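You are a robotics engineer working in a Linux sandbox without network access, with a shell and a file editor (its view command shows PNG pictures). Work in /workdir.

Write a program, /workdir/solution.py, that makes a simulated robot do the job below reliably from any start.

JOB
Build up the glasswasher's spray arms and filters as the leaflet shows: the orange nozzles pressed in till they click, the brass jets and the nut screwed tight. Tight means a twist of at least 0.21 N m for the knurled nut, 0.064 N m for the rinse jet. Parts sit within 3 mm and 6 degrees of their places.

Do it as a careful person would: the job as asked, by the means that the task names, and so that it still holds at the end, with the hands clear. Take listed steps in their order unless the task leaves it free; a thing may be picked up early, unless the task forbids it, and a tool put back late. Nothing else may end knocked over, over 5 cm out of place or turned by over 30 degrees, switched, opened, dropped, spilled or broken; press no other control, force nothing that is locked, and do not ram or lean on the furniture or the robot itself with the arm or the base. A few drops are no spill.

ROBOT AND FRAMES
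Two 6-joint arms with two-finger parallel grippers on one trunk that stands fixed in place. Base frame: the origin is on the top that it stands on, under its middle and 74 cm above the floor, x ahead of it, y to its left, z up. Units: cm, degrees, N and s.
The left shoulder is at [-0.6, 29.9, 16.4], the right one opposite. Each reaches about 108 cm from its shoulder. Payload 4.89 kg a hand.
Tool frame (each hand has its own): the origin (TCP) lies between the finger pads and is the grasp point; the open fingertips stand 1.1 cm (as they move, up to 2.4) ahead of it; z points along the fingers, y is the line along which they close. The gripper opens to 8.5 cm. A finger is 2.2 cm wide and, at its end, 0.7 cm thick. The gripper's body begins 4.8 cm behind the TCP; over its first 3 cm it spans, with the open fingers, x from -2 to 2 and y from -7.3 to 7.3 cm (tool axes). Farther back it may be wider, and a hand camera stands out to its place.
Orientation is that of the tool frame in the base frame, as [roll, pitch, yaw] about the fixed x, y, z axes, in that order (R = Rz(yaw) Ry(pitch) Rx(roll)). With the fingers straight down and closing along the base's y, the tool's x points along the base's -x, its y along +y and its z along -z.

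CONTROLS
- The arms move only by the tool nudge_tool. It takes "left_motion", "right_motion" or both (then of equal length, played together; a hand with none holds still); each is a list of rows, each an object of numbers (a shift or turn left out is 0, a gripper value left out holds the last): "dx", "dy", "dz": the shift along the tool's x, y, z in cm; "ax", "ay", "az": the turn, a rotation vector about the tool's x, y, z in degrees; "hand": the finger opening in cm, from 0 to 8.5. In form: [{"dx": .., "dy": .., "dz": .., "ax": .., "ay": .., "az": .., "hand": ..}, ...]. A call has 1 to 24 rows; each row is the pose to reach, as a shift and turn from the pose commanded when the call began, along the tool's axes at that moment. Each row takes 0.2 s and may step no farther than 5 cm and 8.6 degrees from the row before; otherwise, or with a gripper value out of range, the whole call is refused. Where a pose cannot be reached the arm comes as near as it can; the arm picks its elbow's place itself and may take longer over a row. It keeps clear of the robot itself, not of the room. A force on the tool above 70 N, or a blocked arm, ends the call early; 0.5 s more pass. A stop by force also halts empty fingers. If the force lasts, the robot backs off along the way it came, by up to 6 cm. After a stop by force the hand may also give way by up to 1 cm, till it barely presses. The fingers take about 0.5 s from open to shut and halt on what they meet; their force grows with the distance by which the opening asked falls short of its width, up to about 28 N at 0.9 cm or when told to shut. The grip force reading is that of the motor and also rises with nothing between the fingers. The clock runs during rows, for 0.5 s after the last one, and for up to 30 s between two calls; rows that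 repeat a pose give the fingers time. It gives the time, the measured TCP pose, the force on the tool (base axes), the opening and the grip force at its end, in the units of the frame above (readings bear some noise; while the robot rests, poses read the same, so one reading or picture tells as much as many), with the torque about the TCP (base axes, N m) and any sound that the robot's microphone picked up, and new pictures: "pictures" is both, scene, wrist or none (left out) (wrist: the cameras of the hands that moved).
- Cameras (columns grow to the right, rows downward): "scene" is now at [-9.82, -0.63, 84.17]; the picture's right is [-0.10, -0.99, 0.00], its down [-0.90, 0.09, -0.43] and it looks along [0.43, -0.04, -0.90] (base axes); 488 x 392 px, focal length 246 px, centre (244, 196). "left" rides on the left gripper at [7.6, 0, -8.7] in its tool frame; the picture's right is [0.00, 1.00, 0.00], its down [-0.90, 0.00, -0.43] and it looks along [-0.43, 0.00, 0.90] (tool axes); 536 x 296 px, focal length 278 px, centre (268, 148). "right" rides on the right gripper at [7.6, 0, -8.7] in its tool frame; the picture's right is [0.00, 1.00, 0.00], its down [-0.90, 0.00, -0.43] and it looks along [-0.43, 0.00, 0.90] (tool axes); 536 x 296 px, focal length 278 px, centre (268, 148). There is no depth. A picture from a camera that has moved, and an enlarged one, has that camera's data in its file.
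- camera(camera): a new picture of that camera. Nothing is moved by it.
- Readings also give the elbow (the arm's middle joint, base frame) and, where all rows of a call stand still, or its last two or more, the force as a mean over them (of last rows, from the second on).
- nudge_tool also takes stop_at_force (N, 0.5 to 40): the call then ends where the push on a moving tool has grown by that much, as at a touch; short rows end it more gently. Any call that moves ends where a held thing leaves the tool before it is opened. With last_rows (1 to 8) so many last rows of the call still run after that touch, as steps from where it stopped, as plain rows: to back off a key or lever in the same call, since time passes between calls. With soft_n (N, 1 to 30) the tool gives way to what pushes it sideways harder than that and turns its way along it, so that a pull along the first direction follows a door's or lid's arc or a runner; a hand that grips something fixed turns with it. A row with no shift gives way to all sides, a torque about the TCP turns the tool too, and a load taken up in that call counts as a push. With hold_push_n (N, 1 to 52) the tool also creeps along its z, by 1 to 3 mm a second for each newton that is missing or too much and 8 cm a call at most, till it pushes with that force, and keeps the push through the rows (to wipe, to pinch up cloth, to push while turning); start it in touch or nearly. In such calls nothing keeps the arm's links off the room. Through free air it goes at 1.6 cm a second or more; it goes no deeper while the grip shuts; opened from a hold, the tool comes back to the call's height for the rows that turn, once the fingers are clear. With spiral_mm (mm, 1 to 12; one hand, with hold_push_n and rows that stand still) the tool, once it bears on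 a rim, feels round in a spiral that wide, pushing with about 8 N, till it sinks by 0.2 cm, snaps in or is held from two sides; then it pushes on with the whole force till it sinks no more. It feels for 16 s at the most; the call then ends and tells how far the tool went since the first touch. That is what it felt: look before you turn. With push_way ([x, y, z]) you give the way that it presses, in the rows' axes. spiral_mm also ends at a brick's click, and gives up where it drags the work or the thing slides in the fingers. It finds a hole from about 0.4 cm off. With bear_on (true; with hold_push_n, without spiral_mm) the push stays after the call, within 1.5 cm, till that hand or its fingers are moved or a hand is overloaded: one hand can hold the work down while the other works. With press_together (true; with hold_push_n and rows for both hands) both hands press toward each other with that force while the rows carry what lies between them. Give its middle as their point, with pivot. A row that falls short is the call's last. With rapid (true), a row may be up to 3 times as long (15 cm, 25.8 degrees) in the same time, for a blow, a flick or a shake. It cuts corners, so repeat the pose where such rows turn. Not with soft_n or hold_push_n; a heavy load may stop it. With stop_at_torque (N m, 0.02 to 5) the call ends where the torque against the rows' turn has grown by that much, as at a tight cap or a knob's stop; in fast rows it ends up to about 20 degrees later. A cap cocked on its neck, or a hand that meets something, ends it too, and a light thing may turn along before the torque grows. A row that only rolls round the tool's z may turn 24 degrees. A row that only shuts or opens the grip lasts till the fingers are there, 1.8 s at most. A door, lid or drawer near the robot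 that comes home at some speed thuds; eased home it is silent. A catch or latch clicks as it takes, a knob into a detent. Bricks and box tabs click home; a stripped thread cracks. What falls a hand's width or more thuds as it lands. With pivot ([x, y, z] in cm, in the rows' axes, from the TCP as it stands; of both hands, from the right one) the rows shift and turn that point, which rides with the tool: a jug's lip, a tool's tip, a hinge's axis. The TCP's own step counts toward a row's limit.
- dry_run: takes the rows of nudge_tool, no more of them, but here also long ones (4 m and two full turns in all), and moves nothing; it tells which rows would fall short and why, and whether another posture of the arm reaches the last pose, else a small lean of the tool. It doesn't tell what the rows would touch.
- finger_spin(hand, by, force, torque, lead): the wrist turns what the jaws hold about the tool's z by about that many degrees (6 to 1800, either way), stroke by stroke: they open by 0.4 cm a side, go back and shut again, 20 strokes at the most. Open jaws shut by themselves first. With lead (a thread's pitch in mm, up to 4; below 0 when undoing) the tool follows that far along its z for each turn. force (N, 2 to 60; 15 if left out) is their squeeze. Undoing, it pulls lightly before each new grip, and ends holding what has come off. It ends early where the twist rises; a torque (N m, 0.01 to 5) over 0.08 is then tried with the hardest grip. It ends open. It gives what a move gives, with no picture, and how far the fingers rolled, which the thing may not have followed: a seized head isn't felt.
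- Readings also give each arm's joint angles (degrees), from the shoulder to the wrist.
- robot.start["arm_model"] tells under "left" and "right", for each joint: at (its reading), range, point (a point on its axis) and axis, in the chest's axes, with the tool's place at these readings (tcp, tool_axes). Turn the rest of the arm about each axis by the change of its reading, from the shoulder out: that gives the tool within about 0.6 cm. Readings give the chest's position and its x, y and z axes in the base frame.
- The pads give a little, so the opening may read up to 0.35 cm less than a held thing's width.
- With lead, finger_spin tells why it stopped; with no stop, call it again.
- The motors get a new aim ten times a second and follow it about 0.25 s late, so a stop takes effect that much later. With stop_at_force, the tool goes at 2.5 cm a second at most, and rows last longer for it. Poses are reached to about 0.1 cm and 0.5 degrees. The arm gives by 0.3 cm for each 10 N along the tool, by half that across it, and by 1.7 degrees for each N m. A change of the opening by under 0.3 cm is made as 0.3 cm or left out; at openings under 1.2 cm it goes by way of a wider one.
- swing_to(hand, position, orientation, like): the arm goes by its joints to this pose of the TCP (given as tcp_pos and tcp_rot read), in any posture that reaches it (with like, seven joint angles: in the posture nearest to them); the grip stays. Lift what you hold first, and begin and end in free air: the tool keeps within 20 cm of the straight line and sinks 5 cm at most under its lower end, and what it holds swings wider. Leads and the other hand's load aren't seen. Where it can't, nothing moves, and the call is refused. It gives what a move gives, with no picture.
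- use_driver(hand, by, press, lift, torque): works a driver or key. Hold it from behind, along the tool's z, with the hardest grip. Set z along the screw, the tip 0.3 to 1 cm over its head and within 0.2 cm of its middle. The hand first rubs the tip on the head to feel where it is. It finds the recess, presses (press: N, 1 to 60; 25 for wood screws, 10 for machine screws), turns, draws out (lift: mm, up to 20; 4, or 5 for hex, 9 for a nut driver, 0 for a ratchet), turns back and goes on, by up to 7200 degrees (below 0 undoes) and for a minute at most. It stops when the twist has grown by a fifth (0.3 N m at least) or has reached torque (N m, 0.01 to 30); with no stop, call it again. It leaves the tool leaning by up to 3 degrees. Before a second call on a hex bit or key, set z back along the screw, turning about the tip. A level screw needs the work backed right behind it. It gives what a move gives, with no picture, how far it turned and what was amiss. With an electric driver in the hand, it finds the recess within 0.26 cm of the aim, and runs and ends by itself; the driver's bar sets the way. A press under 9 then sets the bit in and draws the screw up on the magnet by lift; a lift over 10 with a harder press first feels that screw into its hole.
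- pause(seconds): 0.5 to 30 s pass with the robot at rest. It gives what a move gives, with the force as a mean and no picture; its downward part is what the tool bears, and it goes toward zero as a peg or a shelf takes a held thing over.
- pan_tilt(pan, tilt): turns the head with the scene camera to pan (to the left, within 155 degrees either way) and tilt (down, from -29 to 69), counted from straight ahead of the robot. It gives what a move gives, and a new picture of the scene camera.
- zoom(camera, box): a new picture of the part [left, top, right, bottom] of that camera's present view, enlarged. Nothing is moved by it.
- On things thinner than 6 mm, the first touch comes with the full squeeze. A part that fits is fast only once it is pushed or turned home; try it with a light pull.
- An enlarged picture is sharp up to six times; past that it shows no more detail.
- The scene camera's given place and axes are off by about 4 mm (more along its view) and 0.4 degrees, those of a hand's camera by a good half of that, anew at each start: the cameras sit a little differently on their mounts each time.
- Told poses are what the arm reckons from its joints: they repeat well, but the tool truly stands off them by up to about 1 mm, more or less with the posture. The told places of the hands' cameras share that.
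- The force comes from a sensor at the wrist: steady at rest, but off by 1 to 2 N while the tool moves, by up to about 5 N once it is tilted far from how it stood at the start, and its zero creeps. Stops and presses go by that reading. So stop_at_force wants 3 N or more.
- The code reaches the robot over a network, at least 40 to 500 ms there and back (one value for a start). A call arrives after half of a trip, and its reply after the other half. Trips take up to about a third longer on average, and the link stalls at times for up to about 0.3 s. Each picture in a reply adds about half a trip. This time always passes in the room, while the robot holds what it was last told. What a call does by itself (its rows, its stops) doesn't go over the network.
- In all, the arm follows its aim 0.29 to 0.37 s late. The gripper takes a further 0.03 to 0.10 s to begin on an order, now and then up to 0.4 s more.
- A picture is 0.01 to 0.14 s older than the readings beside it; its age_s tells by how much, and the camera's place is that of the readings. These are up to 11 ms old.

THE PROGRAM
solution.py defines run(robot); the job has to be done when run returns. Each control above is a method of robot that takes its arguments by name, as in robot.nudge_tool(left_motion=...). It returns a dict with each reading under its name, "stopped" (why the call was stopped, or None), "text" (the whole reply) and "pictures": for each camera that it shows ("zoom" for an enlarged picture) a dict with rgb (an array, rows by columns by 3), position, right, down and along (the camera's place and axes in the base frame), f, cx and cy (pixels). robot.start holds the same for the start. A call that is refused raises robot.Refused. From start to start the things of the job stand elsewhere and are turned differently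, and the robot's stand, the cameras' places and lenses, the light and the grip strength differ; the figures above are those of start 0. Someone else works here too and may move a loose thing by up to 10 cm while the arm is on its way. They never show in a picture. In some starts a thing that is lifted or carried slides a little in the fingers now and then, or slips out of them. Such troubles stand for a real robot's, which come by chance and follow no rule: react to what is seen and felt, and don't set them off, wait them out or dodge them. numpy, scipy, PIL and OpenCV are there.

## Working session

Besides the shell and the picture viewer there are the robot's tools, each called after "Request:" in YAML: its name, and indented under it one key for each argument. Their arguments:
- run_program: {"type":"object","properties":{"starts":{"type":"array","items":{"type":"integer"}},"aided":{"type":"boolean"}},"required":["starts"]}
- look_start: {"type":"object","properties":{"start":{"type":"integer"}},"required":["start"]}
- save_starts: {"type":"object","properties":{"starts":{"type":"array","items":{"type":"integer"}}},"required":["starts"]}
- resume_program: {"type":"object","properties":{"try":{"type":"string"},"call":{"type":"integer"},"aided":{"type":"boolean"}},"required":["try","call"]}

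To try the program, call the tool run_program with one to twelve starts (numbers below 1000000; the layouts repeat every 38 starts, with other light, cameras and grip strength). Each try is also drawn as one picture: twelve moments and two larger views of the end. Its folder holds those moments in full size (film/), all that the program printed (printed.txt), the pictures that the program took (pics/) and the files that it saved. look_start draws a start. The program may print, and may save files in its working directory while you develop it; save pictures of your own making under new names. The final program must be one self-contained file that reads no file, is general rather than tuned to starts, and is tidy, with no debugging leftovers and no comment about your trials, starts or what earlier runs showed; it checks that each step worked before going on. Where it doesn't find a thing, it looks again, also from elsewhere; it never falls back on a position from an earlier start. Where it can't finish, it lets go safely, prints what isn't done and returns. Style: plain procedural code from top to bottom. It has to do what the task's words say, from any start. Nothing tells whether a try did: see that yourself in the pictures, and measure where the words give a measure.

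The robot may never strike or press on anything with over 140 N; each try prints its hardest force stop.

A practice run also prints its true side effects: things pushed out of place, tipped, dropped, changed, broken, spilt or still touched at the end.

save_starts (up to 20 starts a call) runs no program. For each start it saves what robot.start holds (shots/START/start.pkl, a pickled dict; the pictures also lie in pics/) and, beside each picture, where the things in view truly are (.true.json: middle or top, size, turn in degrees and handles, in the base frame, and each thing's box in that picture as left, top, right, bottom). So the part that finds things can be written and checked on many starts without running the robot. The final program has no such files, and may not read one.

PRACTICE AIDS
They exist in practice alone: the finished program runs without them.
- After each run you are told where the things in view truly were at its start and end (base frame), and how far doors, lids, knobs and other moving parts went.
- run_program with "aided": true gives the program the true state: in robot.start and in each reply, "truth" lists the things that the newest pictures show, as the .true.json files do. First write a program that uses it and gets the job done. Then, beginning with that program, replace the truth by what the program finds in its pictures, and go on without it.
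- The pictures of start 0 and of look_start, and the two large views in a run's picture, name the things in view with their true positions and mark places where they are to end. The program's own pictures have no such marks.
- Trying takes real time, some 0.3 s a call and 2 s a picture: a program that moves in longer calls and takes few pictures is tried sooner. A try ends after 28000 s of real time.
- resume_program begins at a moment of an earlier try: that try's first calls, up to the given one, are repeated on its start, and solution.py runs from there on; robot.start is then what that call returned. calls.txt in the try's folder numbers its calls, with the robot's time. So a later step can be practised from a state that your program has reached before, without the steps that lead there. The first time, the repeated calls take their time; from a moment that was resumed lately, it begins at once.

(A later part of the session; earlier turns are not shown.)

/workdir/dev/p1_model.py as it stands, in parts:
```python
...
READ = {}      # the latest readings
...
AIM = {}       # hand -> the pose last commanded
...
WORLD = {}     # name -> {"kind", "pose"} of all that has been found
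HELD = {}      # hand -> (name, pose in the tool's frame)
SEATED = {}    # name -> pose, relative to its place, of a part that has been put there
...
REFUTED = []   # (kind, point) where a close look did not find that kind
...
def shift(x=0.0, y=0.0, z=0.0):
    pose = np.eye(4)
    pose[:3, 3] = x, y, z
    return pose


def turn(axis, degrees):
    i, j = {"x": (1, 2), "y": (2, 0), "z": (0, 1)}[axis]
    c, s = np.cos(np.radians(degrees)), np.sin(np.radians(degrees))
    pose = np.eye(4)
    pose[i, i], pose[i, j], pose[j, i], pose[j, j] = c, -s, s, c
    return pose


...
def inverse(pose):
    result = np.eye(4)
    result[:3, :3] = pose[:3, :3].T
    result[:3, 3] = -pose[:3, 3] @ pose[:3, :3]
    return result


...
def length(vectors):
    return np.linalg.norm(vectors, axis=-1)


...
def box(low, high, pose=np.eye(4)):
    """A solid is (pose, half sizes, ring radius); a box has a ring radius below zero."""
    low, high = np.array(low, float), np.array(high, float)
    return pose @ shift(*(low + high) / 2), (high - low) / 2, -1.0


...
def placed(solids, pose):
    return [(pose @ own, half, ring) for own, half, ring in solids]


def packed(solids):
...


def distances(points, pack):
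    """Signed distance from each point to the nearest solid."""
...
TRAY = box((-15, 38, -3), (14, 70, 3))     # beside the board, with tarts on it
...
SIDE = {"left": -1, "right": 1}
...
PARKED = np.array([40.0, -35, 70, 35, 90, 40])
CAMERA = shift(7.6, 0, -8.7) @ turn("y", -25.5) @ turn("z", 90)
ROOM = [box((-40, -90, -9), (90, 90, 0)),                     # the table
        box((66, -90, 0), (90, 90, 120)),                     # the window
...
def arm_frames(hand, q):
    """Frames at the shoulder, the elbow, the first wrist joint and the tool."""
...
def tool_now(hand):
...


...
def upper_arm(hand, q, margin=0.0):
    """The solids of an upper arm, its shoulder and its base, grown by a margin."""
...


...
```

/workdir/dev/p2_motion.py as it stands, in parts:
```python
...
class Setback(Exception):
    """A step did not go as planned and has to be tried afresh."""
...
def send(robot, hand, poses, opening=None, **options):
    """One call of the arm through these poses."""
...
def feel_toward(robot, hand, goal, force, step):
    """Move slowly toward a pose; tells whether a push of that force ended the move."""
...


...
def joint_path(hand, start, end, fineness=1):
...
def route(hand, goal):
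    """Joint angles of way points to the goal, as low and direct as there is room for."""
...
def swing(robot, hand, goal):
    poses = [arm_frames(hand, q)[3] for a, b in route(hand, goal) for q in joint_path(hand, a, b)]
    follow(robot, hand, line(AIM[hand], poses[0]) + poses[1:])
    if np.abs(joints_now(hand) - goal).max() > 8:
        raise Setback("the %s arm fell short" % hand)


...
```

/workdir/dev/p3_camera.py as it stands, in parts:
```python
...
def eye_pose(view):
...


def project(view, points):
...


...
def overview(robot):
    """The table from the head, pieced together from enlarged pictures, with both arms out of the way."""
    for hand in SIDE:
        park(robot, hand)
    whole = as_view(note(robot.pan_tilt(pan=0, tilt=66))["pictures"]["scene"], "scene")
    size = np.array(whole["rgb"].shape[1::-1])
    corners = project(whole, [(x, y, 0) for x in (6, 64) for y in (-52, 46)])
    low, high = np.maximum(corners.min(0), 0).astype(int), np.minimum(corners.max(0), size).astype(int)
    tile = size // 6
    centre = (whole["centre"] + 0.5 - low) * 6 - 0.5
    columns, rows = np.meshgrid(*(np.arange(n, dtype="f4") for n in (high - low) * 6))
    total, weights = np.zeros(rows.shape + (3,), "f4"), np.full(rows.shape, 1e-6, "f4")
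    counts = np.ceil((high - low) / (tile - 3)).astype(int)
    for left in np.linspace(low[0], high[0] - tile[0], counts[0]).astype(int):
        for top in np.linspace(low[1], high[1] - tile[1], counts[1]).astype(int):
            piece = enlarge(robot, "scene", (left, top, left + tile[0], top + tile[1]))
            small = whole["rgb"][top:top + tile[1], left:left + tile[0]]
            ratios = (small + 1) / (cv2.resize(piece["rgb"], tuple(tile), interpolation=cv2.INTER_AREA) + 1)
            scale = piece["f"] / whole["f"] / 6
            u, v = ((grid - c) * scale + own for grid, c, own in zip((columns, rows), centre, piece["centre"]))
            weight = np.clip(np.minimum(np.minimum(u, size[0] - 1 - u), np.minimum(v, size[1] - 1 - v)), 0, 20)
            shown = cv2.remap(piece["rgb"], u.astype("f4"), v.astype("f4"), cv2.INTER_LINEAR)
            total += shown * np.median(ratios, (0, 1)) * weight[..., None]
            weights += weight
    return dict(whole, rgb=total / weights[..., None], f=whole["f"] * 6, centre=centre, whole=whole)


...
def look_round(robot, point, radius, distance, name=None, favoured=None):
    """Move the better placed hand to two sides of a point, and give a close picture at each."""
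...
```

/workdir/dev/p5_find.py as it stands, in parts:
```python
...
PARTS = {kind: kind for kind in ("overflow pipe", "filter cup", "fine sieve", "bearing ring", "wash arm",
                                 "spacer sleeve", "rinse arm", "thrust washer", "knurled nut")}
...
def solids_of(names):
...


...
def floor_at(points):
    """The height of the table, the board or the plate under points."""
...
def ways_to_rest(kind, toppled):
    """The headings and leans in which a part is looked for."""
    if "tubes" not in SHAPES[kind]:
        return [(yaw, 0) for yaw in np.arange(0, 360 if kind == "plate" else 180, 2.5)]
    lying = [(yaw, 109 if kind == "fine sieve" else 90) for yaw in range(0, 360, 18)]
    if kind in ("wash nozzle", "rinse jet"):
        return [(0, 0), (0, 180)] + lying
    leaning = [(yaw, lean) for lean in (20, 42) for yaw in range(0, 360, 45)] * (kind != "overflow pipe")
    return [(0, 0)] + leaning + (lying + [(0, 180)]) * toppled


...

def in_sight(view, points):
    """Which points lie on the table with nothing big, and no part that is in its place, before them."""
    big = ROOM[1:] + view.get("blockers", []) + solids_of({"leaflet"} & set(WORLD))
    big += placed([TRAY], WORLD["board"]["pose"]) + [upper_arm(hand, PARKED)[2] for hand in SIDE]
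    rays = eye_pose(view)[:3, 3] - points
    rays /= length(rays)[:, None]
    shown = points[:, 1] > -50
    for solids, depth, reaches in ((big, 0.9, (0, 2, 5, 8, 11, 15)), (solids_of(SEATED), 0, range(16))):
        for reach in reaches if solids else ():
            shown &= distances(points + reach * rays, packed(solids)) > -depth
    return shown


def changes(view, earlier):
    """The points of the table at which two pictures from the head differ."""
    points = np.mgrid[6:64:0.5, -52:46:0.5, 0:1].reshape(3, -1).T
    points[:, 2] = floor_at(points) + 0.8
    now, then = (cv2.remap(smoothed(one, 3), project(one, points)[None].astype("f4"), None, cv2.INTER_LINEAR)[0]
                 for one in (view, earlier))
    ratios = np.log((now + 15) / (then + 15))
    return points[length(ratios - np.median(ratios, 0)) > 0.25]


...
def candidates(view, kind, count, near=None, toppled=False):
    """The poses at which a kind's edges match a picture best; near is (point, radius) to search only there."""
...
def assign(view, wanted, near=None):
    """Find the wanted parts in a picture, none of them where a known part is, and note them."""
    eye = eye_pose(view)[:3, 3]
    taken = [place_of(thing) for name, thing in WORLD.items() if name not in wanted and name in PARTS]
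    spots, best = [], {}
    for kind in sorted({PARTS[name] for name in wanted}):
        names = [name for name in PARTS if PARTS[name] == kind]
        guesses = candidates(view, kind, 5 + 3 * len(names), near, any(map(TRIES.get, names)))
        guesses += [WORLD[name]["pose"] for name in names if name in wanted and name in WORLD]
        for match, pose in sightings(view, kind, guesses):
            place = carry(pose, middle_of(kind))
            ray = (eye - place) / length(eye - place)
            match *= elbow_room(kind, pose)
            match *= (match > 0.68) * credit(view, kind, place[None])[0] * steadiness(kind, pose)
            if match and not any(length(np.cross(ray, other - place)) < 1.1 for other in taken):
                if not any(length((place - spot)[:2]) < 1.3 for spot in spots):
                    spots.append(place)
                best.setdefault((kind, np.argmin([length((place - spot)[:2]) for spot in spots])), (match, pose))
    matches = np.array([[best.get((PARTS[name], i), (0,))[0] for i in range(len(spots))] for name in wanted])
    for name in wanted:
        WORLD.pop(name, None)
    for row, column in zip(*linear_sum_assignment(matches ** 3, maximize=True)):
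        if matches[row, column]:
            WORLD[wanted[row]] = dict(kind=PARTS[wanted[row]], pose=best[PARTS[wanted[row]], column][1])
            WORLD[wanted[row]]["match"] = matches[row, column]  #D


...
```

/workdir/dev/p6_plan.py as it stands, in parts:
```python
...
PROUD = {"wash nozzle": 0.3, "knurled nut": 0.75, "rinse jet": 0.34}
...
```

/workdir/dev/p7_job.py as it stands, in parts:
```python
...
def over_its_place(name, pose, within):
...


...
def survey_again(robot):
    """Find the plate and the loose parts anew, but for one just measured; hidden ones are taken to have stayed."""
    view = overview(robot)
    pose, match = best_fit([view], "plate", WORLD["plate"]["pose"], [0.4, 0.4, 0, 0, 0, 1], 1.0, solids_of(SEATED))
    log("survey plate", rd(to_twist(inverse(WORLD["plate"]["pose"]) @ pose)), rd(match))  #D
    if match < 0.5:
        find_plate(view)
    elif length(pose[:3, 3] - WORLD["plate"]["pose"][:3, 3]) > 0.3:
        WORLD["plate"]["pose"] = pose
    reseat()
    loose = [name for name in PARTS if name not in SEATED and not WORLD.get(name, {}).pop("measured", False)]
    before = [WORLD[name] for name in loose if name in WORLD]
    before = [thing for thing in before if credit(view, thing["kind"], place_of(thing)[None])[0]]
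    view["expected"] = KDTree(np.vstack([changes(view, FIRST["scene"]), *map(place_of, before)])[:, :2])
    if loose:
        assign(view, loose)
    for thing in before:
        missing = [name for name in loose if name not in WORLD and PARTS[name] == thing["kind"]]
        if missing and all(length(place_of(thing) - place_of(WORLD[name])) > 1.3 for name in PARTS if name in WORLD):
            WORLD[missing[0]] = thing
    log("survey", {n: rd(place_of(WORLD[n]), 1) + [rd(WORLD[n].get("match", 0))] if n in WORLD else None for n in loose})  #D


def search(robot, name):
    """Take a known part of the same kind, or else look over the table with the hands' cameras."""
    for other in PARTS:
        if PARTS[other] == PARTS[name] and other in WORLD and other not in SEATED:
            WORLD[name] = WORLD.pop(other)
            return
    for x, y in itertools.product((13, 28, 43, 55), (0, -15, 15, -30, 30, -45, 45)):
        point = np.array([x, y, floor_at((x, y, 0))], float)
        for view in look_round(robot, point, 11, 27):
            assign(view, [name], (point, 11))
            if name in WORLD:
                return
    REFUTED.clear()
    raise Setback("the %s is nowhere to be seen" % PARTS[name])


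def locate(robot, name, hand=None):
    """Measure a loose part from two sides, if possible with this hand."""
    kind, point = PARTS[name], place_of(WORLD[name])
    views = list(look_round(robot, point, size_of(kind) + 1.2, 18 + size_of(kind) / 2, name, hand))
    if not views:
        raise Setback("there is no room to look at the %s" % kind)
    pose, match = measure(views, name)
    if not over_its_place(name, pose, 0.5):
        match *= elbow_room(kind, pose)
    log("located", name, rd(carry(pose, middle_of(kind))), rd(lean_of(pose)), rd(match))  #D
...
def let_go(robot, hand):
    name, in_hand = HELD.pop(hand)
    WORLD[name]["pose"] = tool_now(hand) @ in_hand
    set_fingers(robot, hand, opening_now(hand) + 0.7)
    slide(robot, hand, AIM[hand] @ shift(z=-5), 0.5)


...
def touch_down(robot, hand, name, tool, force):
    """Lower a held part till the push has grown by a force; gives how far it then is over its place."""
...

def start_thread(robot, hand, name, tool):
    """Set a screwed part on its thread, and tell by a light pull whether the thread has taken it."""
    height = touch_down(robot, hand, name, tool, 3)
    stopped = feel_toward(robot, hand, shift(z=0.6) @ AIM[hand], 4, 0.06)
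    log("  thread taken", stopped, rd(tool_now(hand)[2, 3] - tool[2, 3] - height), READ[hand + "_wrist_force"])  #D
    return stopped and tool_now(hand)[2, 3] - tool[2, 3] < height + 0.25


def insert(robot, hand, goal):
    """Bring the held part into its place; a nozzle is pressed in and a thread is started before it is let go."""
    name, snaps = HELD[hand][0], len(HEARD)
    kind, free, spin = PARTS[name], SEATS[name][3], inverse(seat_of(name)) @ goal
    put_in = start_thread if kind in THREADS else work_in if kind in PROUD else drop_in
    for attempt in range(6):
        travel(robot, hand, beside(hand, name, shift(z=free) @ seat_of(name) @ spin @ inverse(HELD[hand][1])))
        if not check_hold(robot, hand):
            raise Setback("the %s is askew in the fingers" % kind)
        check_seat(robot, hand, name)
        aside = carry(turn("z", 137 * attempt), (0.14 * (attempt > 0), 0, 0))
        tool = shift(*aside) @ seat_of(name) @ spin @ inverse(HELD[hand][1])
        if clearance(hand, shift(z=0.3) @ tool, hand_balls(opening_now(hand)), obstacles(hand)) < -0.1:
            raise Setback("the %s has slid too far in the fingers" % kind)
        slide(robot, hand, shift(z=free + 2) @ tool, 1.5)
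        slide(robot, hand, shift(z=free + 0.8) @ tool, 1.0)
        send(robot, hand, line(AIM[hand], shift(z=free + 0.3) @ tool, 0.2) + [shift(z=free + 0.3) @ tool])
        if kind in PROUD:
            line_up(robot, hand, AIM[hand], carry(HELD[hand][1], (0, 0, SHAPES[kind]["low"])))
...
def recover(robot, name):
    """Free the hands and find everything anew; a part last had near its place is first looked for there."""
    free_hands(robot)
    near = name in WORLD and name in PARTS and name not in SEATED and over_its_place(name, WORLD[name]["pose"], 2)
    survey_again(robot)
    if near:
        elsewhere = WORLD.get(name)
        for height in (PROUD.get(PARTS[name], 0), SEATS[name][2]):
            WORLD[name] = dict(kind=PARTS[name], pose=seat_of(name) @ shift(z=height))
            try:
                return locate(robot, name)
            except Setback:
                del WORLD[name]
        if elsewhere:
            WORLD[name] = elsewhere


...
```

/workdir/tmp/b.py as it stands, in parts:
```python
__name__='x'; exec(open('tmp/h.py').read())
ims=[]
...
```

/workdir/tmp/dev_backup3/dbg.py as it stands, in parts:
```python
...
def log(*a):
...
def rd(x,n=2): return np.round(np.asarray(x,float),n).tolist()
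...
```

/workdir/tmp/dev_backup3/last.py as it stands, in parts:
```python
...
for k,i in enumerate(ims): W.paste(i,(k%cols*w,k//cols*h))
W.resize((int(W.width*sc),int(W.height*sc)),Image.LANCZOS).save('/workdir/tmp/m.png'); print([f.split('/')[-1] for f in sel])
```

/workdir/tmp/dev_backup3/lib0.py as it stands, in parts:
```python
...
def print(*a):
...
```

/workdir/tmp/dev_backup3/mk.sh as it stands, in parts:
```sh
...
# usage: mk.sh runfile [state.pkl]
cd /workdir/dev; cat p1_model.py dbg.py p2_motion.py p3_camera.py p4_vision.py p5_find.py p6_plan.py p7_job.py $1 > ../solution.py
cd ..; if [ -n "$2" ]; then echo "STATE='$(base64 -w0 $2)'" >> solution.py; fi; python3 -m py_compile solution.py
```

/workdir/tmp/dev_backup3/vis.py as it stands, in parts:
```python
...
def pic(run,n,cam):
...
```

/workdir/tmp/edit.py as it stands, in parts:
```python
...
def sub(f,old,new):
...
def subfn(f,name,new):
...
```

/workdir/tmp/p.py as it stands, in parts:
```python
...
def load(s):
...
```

```bash
cd /workdir; ls runs/034_start14 | head -60; grep -nE "SETBACK|survey|PLAN" runs/034_start14/log.txt | cut -c1-400 | tail -50; ls runs/034_start14/pics | wc -l; df -h /workdir
```

```text
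calls.txt
film
film.png
first.pkl
loc_1397.pkl
loc_3543.pkl
log.txt
pics
printed.txt
solution.py
state_122.pkl
state_149.pkl
state_175.pkl
state_358.pkl
state_428.pkl
state_48.pkl
state_496.pkl
state_566.pkl
state_634.pkl
state_74.pkl
state_98.pkl
77:[630] survey plate [-0.02, 0.07, 0.0, -0.0, 0.0, 0.03] 0.83
78:[630] survey {'spacer sleeve': [38.0, -34.8, 1.1, 0.89], 'rinse arm': [30.3, 34.0, 2.2, 0.9], 'thrust washer': [47.0, -23.2, 0.5, 0.97], 'knurled nut': [14.9, -23.2, 1.0, 0.85], 'wash nozzle 1': [42.1, -18.3, 2.0, 0.93], 'wash nozzle 2': [10.7, 7.4, 0.8, 0.93], 'wash nozzle 3': [16.9, 2.0, 2.0, 0.92], 'wash nozzle 4': [13.3, -2.0, 0.8, 0.85], 'wash nozzle 5': [11.8, 0.3, 0.8, 0.85], 'wash nozzl
80:[649] PLAN wash nozzle 1 right [34.5, -16.5, 2.09] lean 0.0 slant 30.0 60.0 spare 1.2 cost 5.73
85:[692] PLAN wash nozzle 1 left final lean 0.0 slant 0.0 0.0 spare 1.2 cost 1.22
97:[772] PLAN wash nozzle 2 right [30.19, -22.66, 1.99] lean 90.0 slant 15.0 15.0 spare 1.2 cost 3.49
101:[820] PLAN wash nozzle 2 left [40.5, -18.0, 2.09] lean 0.0 slant 30.0 60.0 spare 1.2 cost 4.35
106:[867] PLAN wash nozzle 2 right final lean 0.0 slant 0.0 0.0 spare 1.2 cost 1.14
118:[929] PLAN wash nozzle 3 right [33.25, -15.03, 1.99] lean 90.0 slant 0.0 0.0 spare 1.2 cost 2.77
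122:[977] PLAN wash nozzle 3 left [33.0, -15.0, 2.09] lean 0.0 slant 30.0 60.0 spare 1.2 cost 3.92
127:[1014] PLAN wash nozzle 3 left final lean 0.0 slant 0.0 0.0 spare 1.2 cost 1.13
139:[1077] PLAN wash nozzle 4 left [30.19, -22.67, 1.99] lean 90.0 slant 0.0 0.0 spare 1.2 cost 4.7
143:[1118] PLAN wash nozzle 4 right [30.0, -22.5, 2.09] lean 0.0 slant 40.0 50.0 spare 1.2 cost 4.56
148:[1169] PLAN wash nozzle 4 left final lean 0.0 slant 0.0 0.0 spare 1.2 cost 1.17
160:[1242] PLAN wash nozzle 5 left [30.18, -22.67, 1.99] lean 90.0 slant 0.0 0.0 spare 1.2 cost 3.14
164:[1288] PLAN wash nozzle 5 left [40.5, -18.0, 2.09] lean 0.0 slant 30.0 60.0 spare 1.2 cost 4.35
169:[1328] PLAN wash nozzle 5 left final lean 0.0 slant 0.0 0.0 spare 1.2 cost 1.11
182:[1397] SETBACK wash nozzle 6 the wash nozzle is not where it was
183:[1403] survey plate [0.02, 0.03, 0.0, -0.0, 0.0, 0.13] 0.84
184:[1403] survey {'spacer sleeve': [38.0, -34.8, 1.1, 0.89], 'rinse arm': [30.3, 34.0, 2.2, 0.9], 'thrust washer': [47.0, -23.2, 0.5, 0.97], 'knurled nut': [14.9, -23.2, 1.0, 0.83], 'wash nozzle 6': None, 'rinse jet 1': [12.2, -12.2, 1.0, 0.96], 'rinse jet 2': [16.7, -17.7, 2.1, 0.96], 'rinse jet 3': [21.4, -9.9, 2.1, 0.84], 'rinse jet 4': [21.4, -18.1, 2.1, 0.71]}
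185:[1797] SETBACK wash nozzle 6 the wash nozzle is nowhere to be seen
186:[1805] survey plate [0.02, 0.03, 0.0, -0.0, 0.0, 0.17] 0.84
187:[1805] survey {'spacer sleeve': [38.0, -34.8, 1.1, 0.89], 'rinse arm': [30.3, 34.0, 2.2, 0.9], 'thrust washer': [47.0, -23.2, 0.5, 0.97], 'knurled nut': [14.9, -23.2, 1.0, 0.85], 'wash nozzle 6': None, 'rinse jet 1': [16.7, -17.7, 2.1, 0.95], 'rinse jet 2': [12.2, -12.2, 1.0, 0.95], 'rinse jet 3': [21.4, -9.9, 2.1, 0.86], 'rinse jet 4': [21.4, -18.1, 2.1, 0.7]}
188:[2198] SETBACK wash nozzle 6 the wash nozzle is nowhere to be seen
189:[2206] survey plate [0.02, 0.03, 0.0, -0.0, 0.0, 0.17] 0.84
190:[2206] survey {'spacer sleeve': [38.0, -34.8, 1.1, 0.89], 'rinse arm': [30.3, 34.0, 2.2, 0.9], 'thrust washer': [47.0, -23.2, 0.5, 0.97], 'knurled nut': [14.9, -23.2, 1.0, 0.84], 'wash nozzle 6': None, 'rinse jet 1': [16.7, -17.7, 2.1, 0.96], 'rinse jet 2': [12.2, -12.2, 1.0, 0.96], 'rinse jet 3': [21.4, -10.0, 2.1, 0.84], 'rinse jet 4': [21.4, -18.1, 2.1, 0.69]}
191:[2600] SETBACK wash nozzle 6 the wash nozzle is nowhere to be seen
192:[2609] survey plate [0.02, 0.03, 0.0, -0.0, 0.0, 0.17] 0.83
193:[2609] survey {'spacer sleeve': [38.0, -34.8, 1.1, 0.89], 'rinse arm': [30.3, 34.0, 2.2, 0.9], 'thrust washer': [47.0, -23.2, 0.5, 0.97], 'knurled nut': [14.9, -23.1, 1.0, 0.84], 'wash nozzle 6': None, 'rinse jet 1': [12.2, -12.2, 1.0, 0.96], 'rinse jet 2': [16.7, -17.7, 2.1, 0.96], 'rinse jet 3': [21.4, -9.9, 2.1, 0.85], 'rinse jet 4': [21.4, -18.1, 2.1, 0.71]}
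194:[3005] SETBACK wash nozzle 6 the wash nozzle is nowhere to be seen
195:[3013] survey plate [0.03, 0.03, 0.0, -0.0, 0.0, 0.17] 0.83
196:[3013] survey {'spacer sleeve': [38.0, -34.7, 1.1, 0.89], 'rinse arm': [30.3, 34.0, 2.2, 0.89], 'thrust washer': [47.0, -23.2, 0.5, 0.97], 'knurled nut': [14.9, -23.1, 1.0, 0.83], 'wash nozzle 6': None, 'rinse jet 1': [16.7, -17.7, 2.1, 0.96], 'rinse jet 2': [12.2, -12.2, 1.0, 0.95], 'rinse jet 3': [21.4, -10.0, 2.1, 0.83], 'rinse jet 4': [21.4, -18.1, 2.1, 0.71]}
197:[3412] SETBACK wash nozzle 6 the wash nozzle is nowhere to be seen
198:[3420] survey plate [0.03, 0.03, 0.0, -0.0, 0.0, 0.17] 0.83
199:[3420] survey {'spacer sleeve': [38.0, -34.8, 1.1, 0.89], 'rinse arm': [30.3, 34.0, 2.2, 0.9], 'thrust washer': [47.0, -23.2, 0.5, 0.97], 'knurled nut': [14.9, -23.2, 1.0, 0.84], 'wash nozzle 6': None, 'rinse jet 1': [12.2, -12.2, 1.0, 0.95], 'rinse jet 2': [16.7, -17.7, 2.1, 0.95], 'rinse jet 3': [21.4, -10.0, 2.1, 0.84], 'rinse jet 4': [21.4, -18.1, 2.1, 0.7]}
201:[3544] SETBACK wash nozzle 6 the wash nozzle is not where it was
202:[3552] survey plate [0.02, 0.03, 0.0, -0.0, 0.0, 0.17] 0.84
203:[3552] survey {'spacer sleeve': [38.0, -34.8, 1.1, 0.89], 'rinse arm': [30.3, 34.0, 2.2, 0.9], 'thrust washer': [47.0, -23.2, 0.5, 0.97], 'knurled nut': [14.9, -23.2, 1.0, 0.85], 'wash nozzle 6': None, 'rinse jet 1': [16.6, -17.7, 2.1, 0.96], 'rinse jet 2': [12.2, -12.2, 1.0, 0.95], 'rinse jet 3': [21.4, -10.0, 2.1, 0.84], 'rinse jet 4': [21.4, -18.1, 2.1, 0.7]}
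204:[3939] SETBACK wash nozzle 6 the wash nozzle is nowhere to be seen
205:[3947] survey plate [0.02, 0.03, 0.0, -0.0, 0.0, 0.17] 0.83
206:[3947] survey {'spacer sleeve': [38.0, -34.8, 1.1, 0.89], 'rinse arm': [30.3, 34.0, 2.2, 0.9], 'thrust washer': [47.0, -23.2, 0.5, 0.97], 'knurled nut': [14.9, -23.2, 1.0, 0.84], 'wash nozzle 6': None, 'rinse jet 1': [12.2, -12.2, 1.0, 0.96], 'rinse jet 2': [16.7, -17.7, 2.1, 0.96], 'rinse jet 3': [21.4, -9.9, 2.1, 0.84], 'rinse jet 4': [21.4, -18.1, 2.1, 0.71]}
207:[4331] SETBACK wash nozzle 6 the wash nozzle is nowhere to be seen
208:[4340] survey plate [0.02, 0.03, 0.0, -0.0, 0.0, 0.17] 0.84
209:[4340] survey {'spacer sleeve': [38.0, -34.8, 1.1, 0.89], 'rinse arm': [30.3, 34.0, 2.2, 0.9], 'thrust washer': [47.0, -23.2, 0.5, 0.97], 'knurled nut': [14.9, -23.2, 1.0, 0.84], 'wash nozzle 6': None, 'rinse jet 1': [12.2, -12.2, 1.0, 0.96], 'rinse jet 2': [16.7, -17.7, 2.1, 0.96], 'rinse jet 3': [21.4, -9.9, 2.1, 0.84], 'rinse jet 4': [21.4, -18.1, 2.1, 0.7]}
210:[4726] SETBACK wash nozzle 6 the wash nozzle is nowhere to be seen
211:[4734] survey plate [0.02, 0.03, 0.0, -0.0, 0.0, 0.17] 0.84
212:[4734] survey {'spacer sleeve': [38.0, -34.8, 1.1, 0.89], 'rinse arm': [30.3, 34.0, 2.2, 0.9], 'thrust washer': [47.0, -23.2, 0.5, 0.97], 'knurled nut': [14.9, -23.2, 1.0, 0.84], 'wash nozzle 6': None, 'rinse jet 1': [16.7, -17.7, 2.1, 0.96], 'rinse jet 2': [12.2, -12.2, 1.0, 0.96], 'rinse jet 3': [21.4, -9.9, 2.1, 0.85], 'rinse jet 4': [21.3, -18.2, 2.1, 0.7]}
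213:[5129] SETBACK wash nozzle 6 the wash nozzle is nowhere to be seen
214:[5138] survey plate [0.02, 0.03, 0.0, -0.0, 0.0, 0.13] 0.83
215:[5138] survey {'spacer sleeve': [38.0, -34.8, 1.1, 0.89], 'rinse arm': [30.3, 34.0, 2.2, 0.9], 'thrust washer': [47.0, -23.2, 0.5, 0.97], 'knurled nut': [14.9, -23.2, 1.0, 0.84], 'wash nozzle 6': None, 'rinse jet 1': [16.7, -17.7, 2.1, 0.96], 'rinse jet 2': [12.2, -12.2, 1.0, 0.96], 'rinse jet 3': [21.4, -10.0, 2.1, 0.84], 'rinse jet 4': [21.3, -18.2, 2.1, 0.71]}
216:[5530] SETBACK wash nozzle 6 the wash nozzle is nowhere to be seen
1792
Filesystem      Size  Used Avail Use% Mounted on
/dev/vda        252G  4.7G   77G   6% /
```

```bash
cd /workdir; sed -n 66,80p runs/034_start14/log.txt | cut -c1-700; ls runs/034_start14/pics/*scene*.png | head -20; grep -h SETBACK runs/03[034]_*/log.txt | grep -v "nowhere" | sed 's/^\[[0-9]*\] SETBACK //' | sed -E 's/ [0-9]+ / /' | sort | uniq -c | sort -rn | head -50
```

```text
[525] survey plate [-0.02, 0.07, 0.0, -0.0, 0.0, 0.03] 0.83
[525] survey {'spacer sleeve': [38.0, -34.8, 1.1, 0.89], 'rinse arm': [30.3, 34.0, 2.2, 0.9], 'thrust washer': [47.0, -23.2, 0.5, 0.97], 'knurled nut': [14.9, -23.1, 1.0, 0.84], 'wash nozzle 1': [17.0, 10.4, 2.0, 0.93], 'wash nozzle 2': [10.7, 7.4, 0.8, 0.93], 'wash nozzle 3': [42.1, -18.3, 2.0, 0.93], 'wash nozzle 4': [13.3, -2.0, 0.8, 0.85], 'wash nozzle 5': [16.9, 2.0, 2.0, 0.93], 'wash nozzle 6': [11.8, 0.3, 0.8, 0.85], 'rinse jet 1': [16.6, -17.7, 2.1, 0.96], 'rinse jet 2': [21.4, -9.9, 2.1, 0.86], 'rinse jet 3': [12.2, -12.2, 1.0, 0.95], 'rinse jet 4': [21.4, -18.1, 2.1, 0.7]}
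[554] located wash nozzle 1 [16.97, 10.48, 1.99] 90.0 0.96
[554] PLAN wash nozzle 1 right [21.12, 25.72, 1.99] lean 90.0 slant 0.0 0.0 spare 1.2 cost 2.83
[565] again [-0.0, -0.0, 0.01, -0.14, 0.0, 0.0] 0.93
[584] set down -0.02
[602] located wash nozzle 1 [21.2, 25.43, 1.99] 90.0 0.97
[602] PLAN wash nozzle 1 right [28.5, -25.5, 2.09] lean 0.0 slant 30.0 60.0 spare 1.2 cost 5.21
[615] again [-0.0, -0.05, -0.01, -0.04, 0.04, 0.0] 0.93
[625]    send right 22 None {} | stopped in row 6 (right hand): the held thing left the tool; the commanded pose is now the ['heard: thud', 'stopped in row 6 (right hand): the held thing left the tool; the commanded pose is now the measured one']
[625] SETBACK wash nozzle 1 the wash nozzle slipped from the fingers
[630] survey plate [-0.02, 0.07, 0.0, -0.0, 0.0, 0.03] 0.83
[630] survey {'spacer sleeve': [38.0, -34.8, 1.1, 0.89], 'rinse arm': [30.3, 34.0, 2.2, 0.9], 'thrust washer': [47.0, -23.2, 0.5, 0.97], 'knurled nut': [14.9, -23.2, 1.0, 0.85], 'wash nozzle 1': [42.1, -18.3, 2.0, 0.93], 'wash nozzle 2': [10.7, 7.4, 0.8, 0.93], 'wash nozzle 3': [16.9, 2.0, 2.0, 0.92], 'wash nozzle 4': [13.3, -2.0, 0.8, 0.85], 'wash nozzle 5': [11.8, 0.3, 0.8, 0.85], 'wash nozzle 6': [21.8, 24.9, 25.0, 0.93], 'rinse jet 1': [16.6, -17.7, 2.1, 0.96], 'rinse jet 2': [12.2, -12.2, 1.0, 0.95], 'rinse jet 3': [21.4, -9.9, 2.1, 0.86], 'rinse jet 4': [21.4, -18.1, 2.1, 0.7]}
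[649] located wash nozzle 1 [42.03, -18.22, 1.99] 90.0 0.91
[649] PLAN wash nozzle 1 right [34.5, -16.5, 2.09] lean 0.0 slant 30.0 60.0 spare 1.2 cost 5.73
runs/034_start14/pics/000_scene.png
runs/034_start14/pics/006_scene.png
runs/034_start14/pics/1035_scene.png
runs/034_start14/pics/1203_scene.png
runs/034_start14/pics/1370_scene.png
runs/034_start14/pics/1539_scene.png
runs/034_start14/pics/1598_scene.png
runs/034_start14/pics/1764_scene.png
runs/034_start14/pics/1929_scene.png
runs/034_start14/pics/2094_scene.png
runs/034_start14/pics/2261_scene.png
runs/034_start14/pics/283_scene.png
runs/034_start14/pics/333_scene.png
runs/034_start14/pics/697_scene.png
runs/034_start14/pics/867_scene.png
     38 review there is no room over the rinse arm
     20 knurled nut the knurled nut is not where it was
     15 rinse jet the fingers met something on the way to the rinse jet
     10 wash nozzle the fingers met something on the way to the wash nozzle
      7 rinse jet the rinse jet is not where it was
      5 wash nozzle the wash nozzle has moved
      5 rinse jet the left arm fell short
      4 wash nozzle the wash nozzle slipped from the fingers
      4 knurled nut there is no room to grip the knurled nut
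      2 wash nozzle the wash nozzle is not where it was
      2 wash nozzle the left arm fell short
      2 wash arm the wash arm has moved
      1 wash nozzle the rinse jet is not where it was
      1 wash nozzle the fingers missed the wash nozzle
      1 spacer sleeve the spacer sleeve has moved
      1 rinse jet the rinse jet slipped from the fingers
      1 rinse jet the fingers did not get round the rinse jet
      1 knurled nut the left arm fell short
      1 knurled nut the knurled nut won't go in
      1 fine sieve the fine sieve is not where it was
      1 fine sieve the fine sieve has moved
      1 bearing ring the bearing ring slipped from the fingers
      1 bearing ring the bearing ring has moved
```

```bash
cd /workdir; cat > tmp/g.py <<'E'
__name__='x'; exec(open('tmp/h.py').read())
v=pic('034_start14',333,'scene')
im=cv2.resize(v['rgb'].astype('u1'),None,fx=2.5,fy=2.5,interpolation=cv2.INTER_CUBIC)
for x in range(-20,80,10):
  for y in range(-60,70,10):
    p=(project(v,np.array([x,y,0.]))+.5)*2.5
    cv2.circle(im,tuple(p.astype(int).tolist()),2,(255,0,0),-1)
    if y%20==0 and x%20==0: cv2.putText(im,'%d,%d'%(x,y),tuple(p.astype(int).tolist()),0,.4,(255,0,0))
Image.fromarray(im).save('tmp/m.png'); print(eye_pose(v))
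E
python3 tmp/g.py
```

```text
[[ 1.200e-03 -9.136e-01  4.066e-01 -1.001e+01]
 [-1.000e+00 -1.100e-03  5.000e-04  1.000e-02]
 [ 0.000e+00 -4.066e-01 -9.136e-01  8.398e+01]
 [ 0.000e+00  0.000e+00  0.000e+00  1.000e+00]]
```

View /workdir/tmp/m.png

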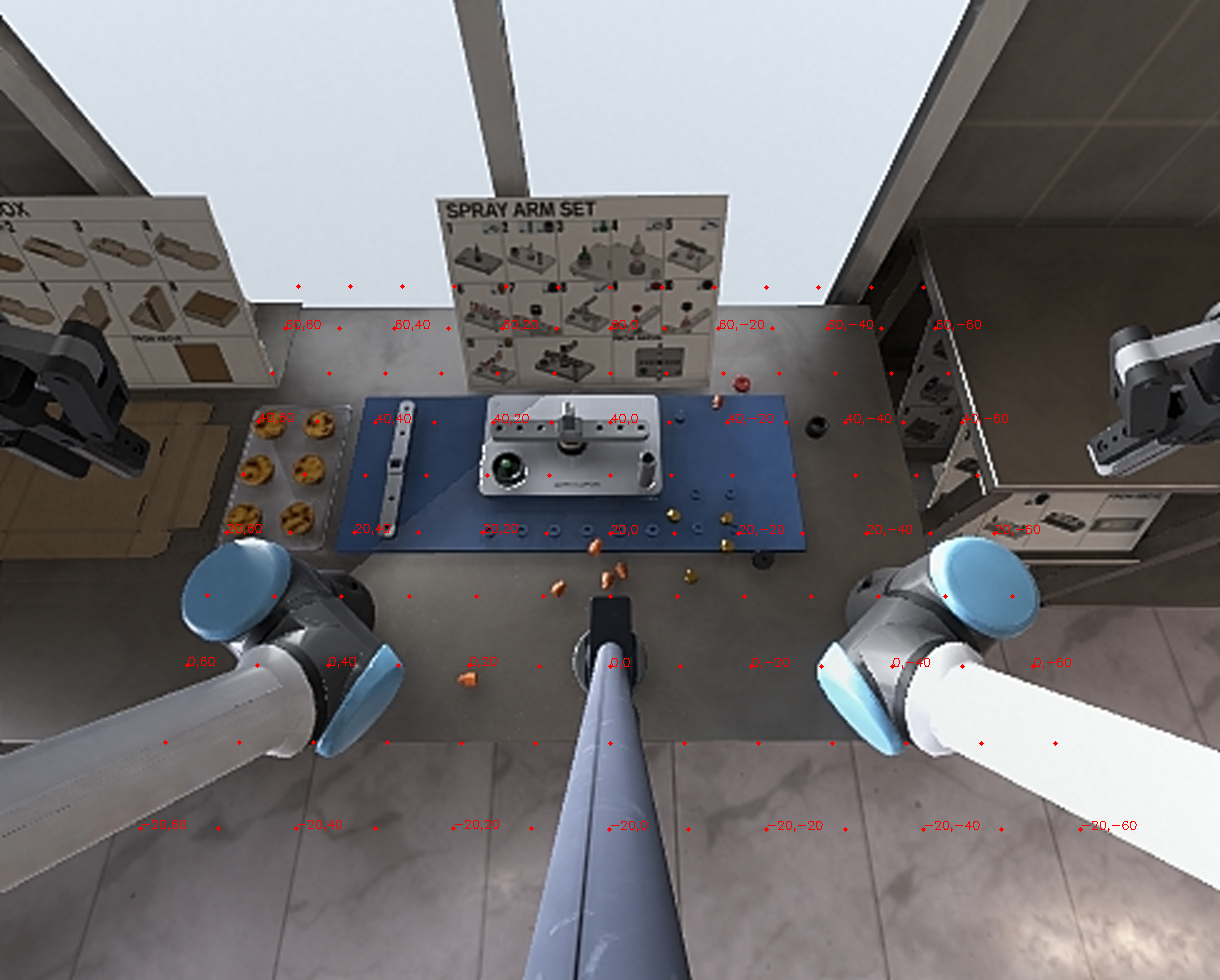

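```bash
cd /workdir; cp -r dev tmp/dev_backup4
python3 - <<'E'
import json,glob,numpy as np
for s in range(20):
    fs=glob.glob('/workdir/shots/%d/**/*scene*.true.json'%s,recursive=True)
    T=json.load(open(fs[0]))
    if s==0: print(type(T), str(T)[:600])
    L=T if isinstance(T,list) else T.get('things')
    P=np.array([t.get('centre',t.get('middle')) for t in L if t.get('centre',t.get('middle')) and any(k in t['name'] for k in('nozzle','jet','nut','ring','washer','sleeve','arm','pipe','cup','sieve'))])
    print(s,P[:,:2].min(0),P[:,:2].max(0),[(t['name'],t.get('centre')) for t in L if 'board' in t['name']])
E
grep -h -B1 -A3 "thread taken False" runs/03[34]_*/log.txt | cut -c1-200 | head -70
```

```text
<class 'dict'> {'time_s': 0.0, 'things': [{'name': 'sump plate', 'centre': [30.9, 2.5, 8.9], 'size': [28.0, 18.0, 15.4], 'yaw': -90.0, 'tilt': 0, 'foot_top_z': [1.2, 16.6], 'box': [187, 169, 266, 220]}, {'name': 'overflow pipe', 'centre': [41.7, -17.8, 5.7], 'size': [2.4, 2.3, 9.0], 'yaw': -95.0, 'tilt': 0, 'foot_top_z': [1.2, 10.2], 'box': [272, 152, 281, 170]}, {'name': 'bearing ring', 'centre': [27.7, -29.2, 1.7], 'size': [4.2, 4.2, 1.0], 'yaw': -12.0, 'tilt': 0, 'foot_top_z': [1.2, 2.2], 'box': [305, 191, 317, 202]}, {'name': 'wash arm', 'centre': [27.6, 20.1, 2.4], 'size': [24.0, 3.0, 2.4], 'yaw': 179.0
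0 [ 16.9 -37.4] [56.4 31.5] [('blue parts board', [30.5, 1.0, 1.4])]
1 [  9.8 -35.5] [56.4 27.7] [('blue parts board', [30.5, 1.0, 1.4])]
2 [ 16.6 -41.5] [56.4 29. ] [('blue parts board', [30.5, 1.0, 1.4])]
3 [ 26.  -36.8] [56.4 31.8] [('blue parts board', [30.5, 1.0, 1.4])]
4 [ 29.2 -38.9] [56.  26.2] [('blue parts board', [30.5, 1.0, 1.4])]
5 [  9.7 -39.6] [56.1 33.9] [('blue parts board', [30.5, 1.0, 1.4])]
6 [ 10.2 -35.9] [56.4 37.7] [('blue parts board', [30.5, 6.0, 1.4])]
7 [ 15.3 -44.8] [56.7 24. ] [('blue parts board', [30.5, -4.0, 1.4])]
8 [ 26.4 -40.4] [56.2 31.3] [('blue parts board', [30.5, 1.0, 1.4])]
9 [ 21.6 -40.4] [56.4 34.9] [('blue parts board', [30.5, 1.0, 1.4])]
10 [ 11.7 -44.4] [56.9 29. ] [('blue parts board', [30.5, 1.0, 1.4])]
11 [ 25.  -39.5] [56.3 29. ] [('blue parts board', [30.5, 1.0, 1.4])]
12 [ 16.8 -38.8] [56. 32.] [('blue parts board', [30.5, 1.0, 1.4])]
13 [ 14.2 -39.6] [56.2 32.9] [('blue parts board', [30.5, 1.0, 1.4])]
14 [ 15.1 -37.2] [56. 34.] [('blue parts board', [30.5, 6.0, 1.4])]
15 [ 22.1 -38.5] [56.4 30.5] [('blue parts board', [30.5, 1.0, 1.4])]
16 [ 14. -40.] [56.3 29. ] [('blue parts board', [30.5, 1.0, 1.4])]
17 [ 11.1 -31.5] [56.4 34. ] [('blue parts board', [30.5, 6.0, 1.4])]
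18 [ 15.3 -39.7] [56.4 26.4] [('blue parts board', [30.5, 1.0, 1.4])]
19 [ 22.9 -39. ] [56.4 29.7] [('blue parts board', [30.5, 1.0, 1.4])]
[2600]   at [0.002, -0.015, 0.368] [1.9, -1.0, -1.0]
[2603]   thread taken False 0.68 [-0.1, -1.2, 0.7]
[2607] hold [0.01, -0.02, -0.02, -0.1, 0.34, -0.0] 0.88
[2607] refit plate [0.013, 0.02, 0.0] [0.0, -0.0, -0.01] 0.96
[2607] refit rinse arm [-0.006, -0.119, 0.023] [0.04, -0.1, -0.59] 0.93
--
[2619]   at [0.016, -0.032, 0.327] [1.1, -0.9, -1.2]
[2622]   thread taken False 0.66 [0.1, -1.1, 0.5]
[2626] hold [0.07, 0.03, 0.0, 0.01, 0.31, 0.0] 0.92
[2626] refit plate [-0.012, 0.007, 0.0] [0.0, 0.0, -0.06] 0.98
[2626] refit rinse arm [-0.004, 0.091, 0.004] [-0.0, -0.02, 0.37] 0.94
--
[2126]   at [0.035, 0.058, 0.296] [1.6, -0.3, -3.4]
[2129]   thread taken False 0.59 [0.9, -0.4, -1.7]
[2132] hold [-0.0, 0.03, 0.01, -0.03, -0.68, 0.0] 0.85
[2132] refit plate [-0.038, -0.014, 0.0] [-0.0, -0.0, 0.12] 0.76
[2132] refit rinse arm [0.02, -0.044, 0.026] [0.03, 0.21, 0.07] 0.8
--
[2141]   at [0.06, -0.064, 0.46] [1.3, -1.9, -1.6]
[2144]   thread taken False 0.61 [0.9, -0.2, -1.6]
[2148] hold [0.07, 0.0, -0.0, -0.09, 0.25, -0.0] 0.84
[2148] refit plate [-0.014, 0.021, 0.0] [-0.0, -0.0, 0.01] 0.76
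[2148] refit rinse arm [0.028, -0.004, 0.032] [0.05, 0.21, -0.19] 0.8
--
[2329]   at [0.068, -0.052, 0.369] [1.7, 0.9, -2.1]
[2332]   thread taken False 0.58 [0.8, 1.0, 0.0]
[2336] hold [0.01, 0.01, 0.0, 0.03, -0.37, 0.0] 0.87
[2336] refit plate [-0.008, 0.005, 0.0] [-0.0, 0.0, -0.02] 0.84
[2336] refit rinse arm [0.038, -0.008, 0.005] [0.03, 0.02, -0.09] 0.8
--
[2347]   at [0.051, -0.049, 0.434] [0.9, -0.1, 0.2]
[2350]   thread taken False 0.63 [0.6, 0.3, -0.4]
[2354] hold [0.03, -0.02, 0.02, 0.21, 0.6, 0.0] 0.87
[2354] refit plate [-0.027, -0.024, 0.0] [-0.0, 0.0, 0.0] 0.85
[2354] refit rinse arm [0.023, 0.004, 0.003] [0.0, 0.01, -0.04] 0.82
--
[2214]   at [0.066, 0.007, 0.361] [-0.1, 0.5, -1.6]
[2217]   thread taken False 0.64 [0.7, -0.5, -0.4]
[2221] hold [0.05, -0.03, -0.01, 0.15, -0.17, -0.0] 0.89
[2221] refit plate [0.005, -0.029, -0.0] [0.0, 0.0, 0.02] 0.97
[2221] refit rinse arm [0.036, 0.004, -0.017] [-0.04, 0.08, 0.04] 0.96
--
[2220]   at [0.021, 0.073, 0.352] [1.1, 1.3, -3.1]
[2223]   thread taken False 0.64 [0.6, 1.5, -1.3]
[2227] hold [0.0, 0.01, -0.0, 0.03, 0.2, -0.0] 0.93
[2227] refit plate [-0.008, 0.022, 0.0] [-0.0, -0.0, -0.0] 0.78
[2227] refit rinse arm [-0.011, 0.058, 0.005] [-0.05, 0.02, -0.19] 0.93
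--
[2134]   at [0.001, 0.038, 0.393] [0.2, -0.8, -1.6]
[2137]   thread taken False 0.63 [0.1, -1.6, -0.2]
[2140] hold [0.05, 0.01, 0.0, 0.43, 1.09, 0.0] 0.84
[2140] refit plate [0.012, -0.012, -0.0] [-0.0, 0.0, 0.01] 0.99
[2140] refit rinse arm [0.036, -0.005, -0.019] [-0.03, 0.09, 0.1] 0.97
--
[1668]   at [-0.001, -0.032, 0.757] [-0.2, -0.5, -1.3]
[1671]   thread taken False 0.6 [0.3, 0.4, -1.0]
[1676] hold [-0.07, 0.04, -0.02, -0.05, -0.22, -0.0] 0.91
[1676] refit plate [-0.011, 0.052, 0.0] [0.0, 0.0, -0.03] 0.83
[1676] refit plate [0.002, -0.001, -0.0] [0.0, 0.0, 0.0] 0.87
--
[1686]   at [0.023, -0.059, 1.103] [1.5, -0.5, -1.4]
[1690]   thread taken False 0.68 [-1.2, 0.0, -0.6]
[1694] hold [0.02, 0.0, 0.01, 0.11, 0.13, 0.0] 0.9
[1694] refit plate [-0.008, -0.027, -0.0] [0.0, 0.0, 0.07] 0.81
[1694] refit plate [0.004, -0.005, -0.0] [0.0, 0.0, 0.0] 0.89
--
[1707]   at [-0.018, 0.047, 1.23] [-0.8, 1.5, -0.2]
[1710]   thread taken False 0.6 [0.5, 0.8, -1.0]
[1715] hold [0.01, -0.03, -0.01, 0.03, -0.06, 0.0] 0.9
[1715] refit plate [-0.006, -0.001, 0.0] [-0.0, 0.0, 0.02] 0.82
```

```bash
cd /workdir; cat > tmp/e4.py <<'E'
import sys; sys.path.insert(0,'/workdir/tmp')
from edit import *
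# 1. whole table
sub('p3_camera.py','corners = project(whole, [(x, y, 0) for x in (6, 64) for y in (-52, 46)])',
    'corners = project(whole, [(x, y, 0) for x in TABLE[0] for y in TABLE[1]])')
sub('p3_camera.py','''    return dict(whole, rgb=total / weights[..., None], f=whole["f"] * 6, centre=centre, whole=whole)''',
'''    return dict(whole, rgb=total / weights[..., None], f=whole["f"] * 6, centre=centre, whole=whole,
                blockers=[solid for hand in SIDE for solid in upper_arm(hand, PARKED)])''')
sub('p1_model.py','''ROOM = [box(''','''TABLE = (-11, 64), (-51, 48)                                  # where parts are looked for
ROOM = [box(''')
subfn('p5_find.py','in_sight','''
def in_sight(view, points):
    """Which points lie on the table with nothing big, and no part that is in its place, before them."""
    big = ROOM[1:] + view.get("blockers", []) + solids_of({"leaflet"} & set(WORLD))
    big += placed([TRAY], WORLD["board"]["pose"]) + [upper_arm(hand, PARKED)[2] for hand in SIDE]
    rays = eye_pose(view)[:3, 3] - points
    low, high = np.transpose(TABLE)
    shown = ((points[:, :2] > low) & (points[:, :2] < high)).all(1)
    for solids, depth, reaches in ((big, 0.9, np.arange(11) ** 1.7), (solids_of(SEATED), 0, range(16))):
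        for reach in reaches if solids else ():
            shown &= distances(points + np.minimum(1, reach / length(rays))[:, None] * rays, packed(solids)) > -depth
    return shown
''')
sub('p5_find.py','points = np.mgrid[6:64:0.5, -52:46:0.5, 0:1].reshape(3, -1).T',
    'points = np.mgrid[slice(*TABLE[0], 0.5), slice(*TABLE[1], 0.5), 0:1].reshape(3, -1).T')
# 2. gentle carrying
sub('p2_motion.py','''    poses = [arm_frames(hand, q)[3] for a, b in route(hand, goal) for q in joint_path(hand, a, b)]''',
'''    """Go to these joint angles, at half the speed with a part in the fingers."""
    poses = [arm_frames(hand, q)[3] for a, b in route(hand, goal) for q in joint_path(hand, a, b, 1 + (hand in HELD))]''')
# 3. more candidates
sub('p5_find.py','candidates(view, kind, 5 + 3 * len(names), near,','candidates(view, kind, 14 + 2 * len(names), near,')
# 4. toppled jets
sub('p5_find.py','''        return [(0, 0), (0, 180)] + lying
''','''        return [(0, 0), (0, 180)] + lying + [(yaw, 40) for yaw in range(0, 360, 30)] * (kind == "rinse jet")
''')
# 5. stale poses
sub('p7_job.py','''    before = [WORLD[name] for name in loose if name in WORLD]
''','''    before = [WORLD[name] for name in loose if name in WORLD]
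''')
sub('p7_job.py','''            name, in_hand = HELD.pop(hand)
            WORLD[name]["pose"] = AIM[hand] @ in_hand
''','''            name, in_hand = HELD.pop(hand)
            WORLD[name]["pose"] = AIM[hand] @ in_hand
            if not over_its_place(name, WORLD[name]["pose"], 2):
                del WORLD[name]
''')
# 6. starting threads
subfn('p7_job.py','start_thread','''
def start_thread(robot, hand, name, tool):
    """Set a screwed part on its thread, and tell by a light pull whether the thread has taken it."""
    in_hand = HELD[hand][1]
    for force, degrees in ((3, 0), (5, 18)):
        height = touch_down(robot, hand, name, tool, force)
        if height > PROUD[PARTS[name]] + 0.25:
            break
        if degrees:
            turns = [in_hand @ turn("z", a) @ inverse(in_hand) for a in np.r_[0:degrees:3, degrees:-degrees:-3]]
            send(robot, hand, [AIM[hand] @ one for one in turns])
        stopped = feel_toward(robot, hand, shift(z=0.6) @ AIM[hand], 4, 0.06)
        log("  thread taken", stopped, force, rd(tool_now(hand)[2, 3] - tool[2, 3] - height), READ[hand + "_wrist_force"])  #D
        if stopped and tool_now(hand)[2, 3] - tool[2, 3] < height + 0.25:
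            return True
    return False
''')
sub('p7_job.py','(0.14 * (attempt > 0), 0, 0)','(0.04 * min(attempt, 3), 0, 0)')
subfn('p7_job.py','search','''
def search(robot, name):
    """Take a known part of the same kind, or else look over the table with the hands' cameras."""
    for other in PARTS:
        if PARTS[other] == PARTS[name] and other in WORLD and other not in SEATED:
            WORLD[name] = WORLD.pop(other)
            return
    for x, y in itertools.product((13, 28, 43, 55, -2), (0, -15, 15, -30, 30, -45, 45)):
        point = np.array([x, y, floor_at((x, y, 0))], float)
        for view in list(look_round(robot, point, 11, 27)):
            assign(view, [name], (point, 11))
            if name in WORLD and confirmed(robot, name):
                return
    REFUTED.clear()
    raise Setback("the %s is nowhere to be seen" % PARTS[name])


def confirmed(robot, name):
    """Whether a close look finds a part where it is taken to be; if not, that place is forgotten."""
    try:
        locate(robot, name)
    except Setback:
        del WORLD[name]
    return name in WORLD
''')
sub('p7_job.py','''            try:
                return locate(robot, name)
            except Setback:
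                del WORLD[name]
''','''            if confirmed(robot, name):
                return
''')
E
python3 tmp/e4.py; dev/mk.sh p8_run.py; python3 -c "
import numpy as np; print(np.arange(11)**1.7)"
```

```text
[ 0.          1.          3.24900959  6.47300784 10.55606329 15.42584657
 21.03086452 27.33170144 34.2967508  41.8998305  50.11872336]
```

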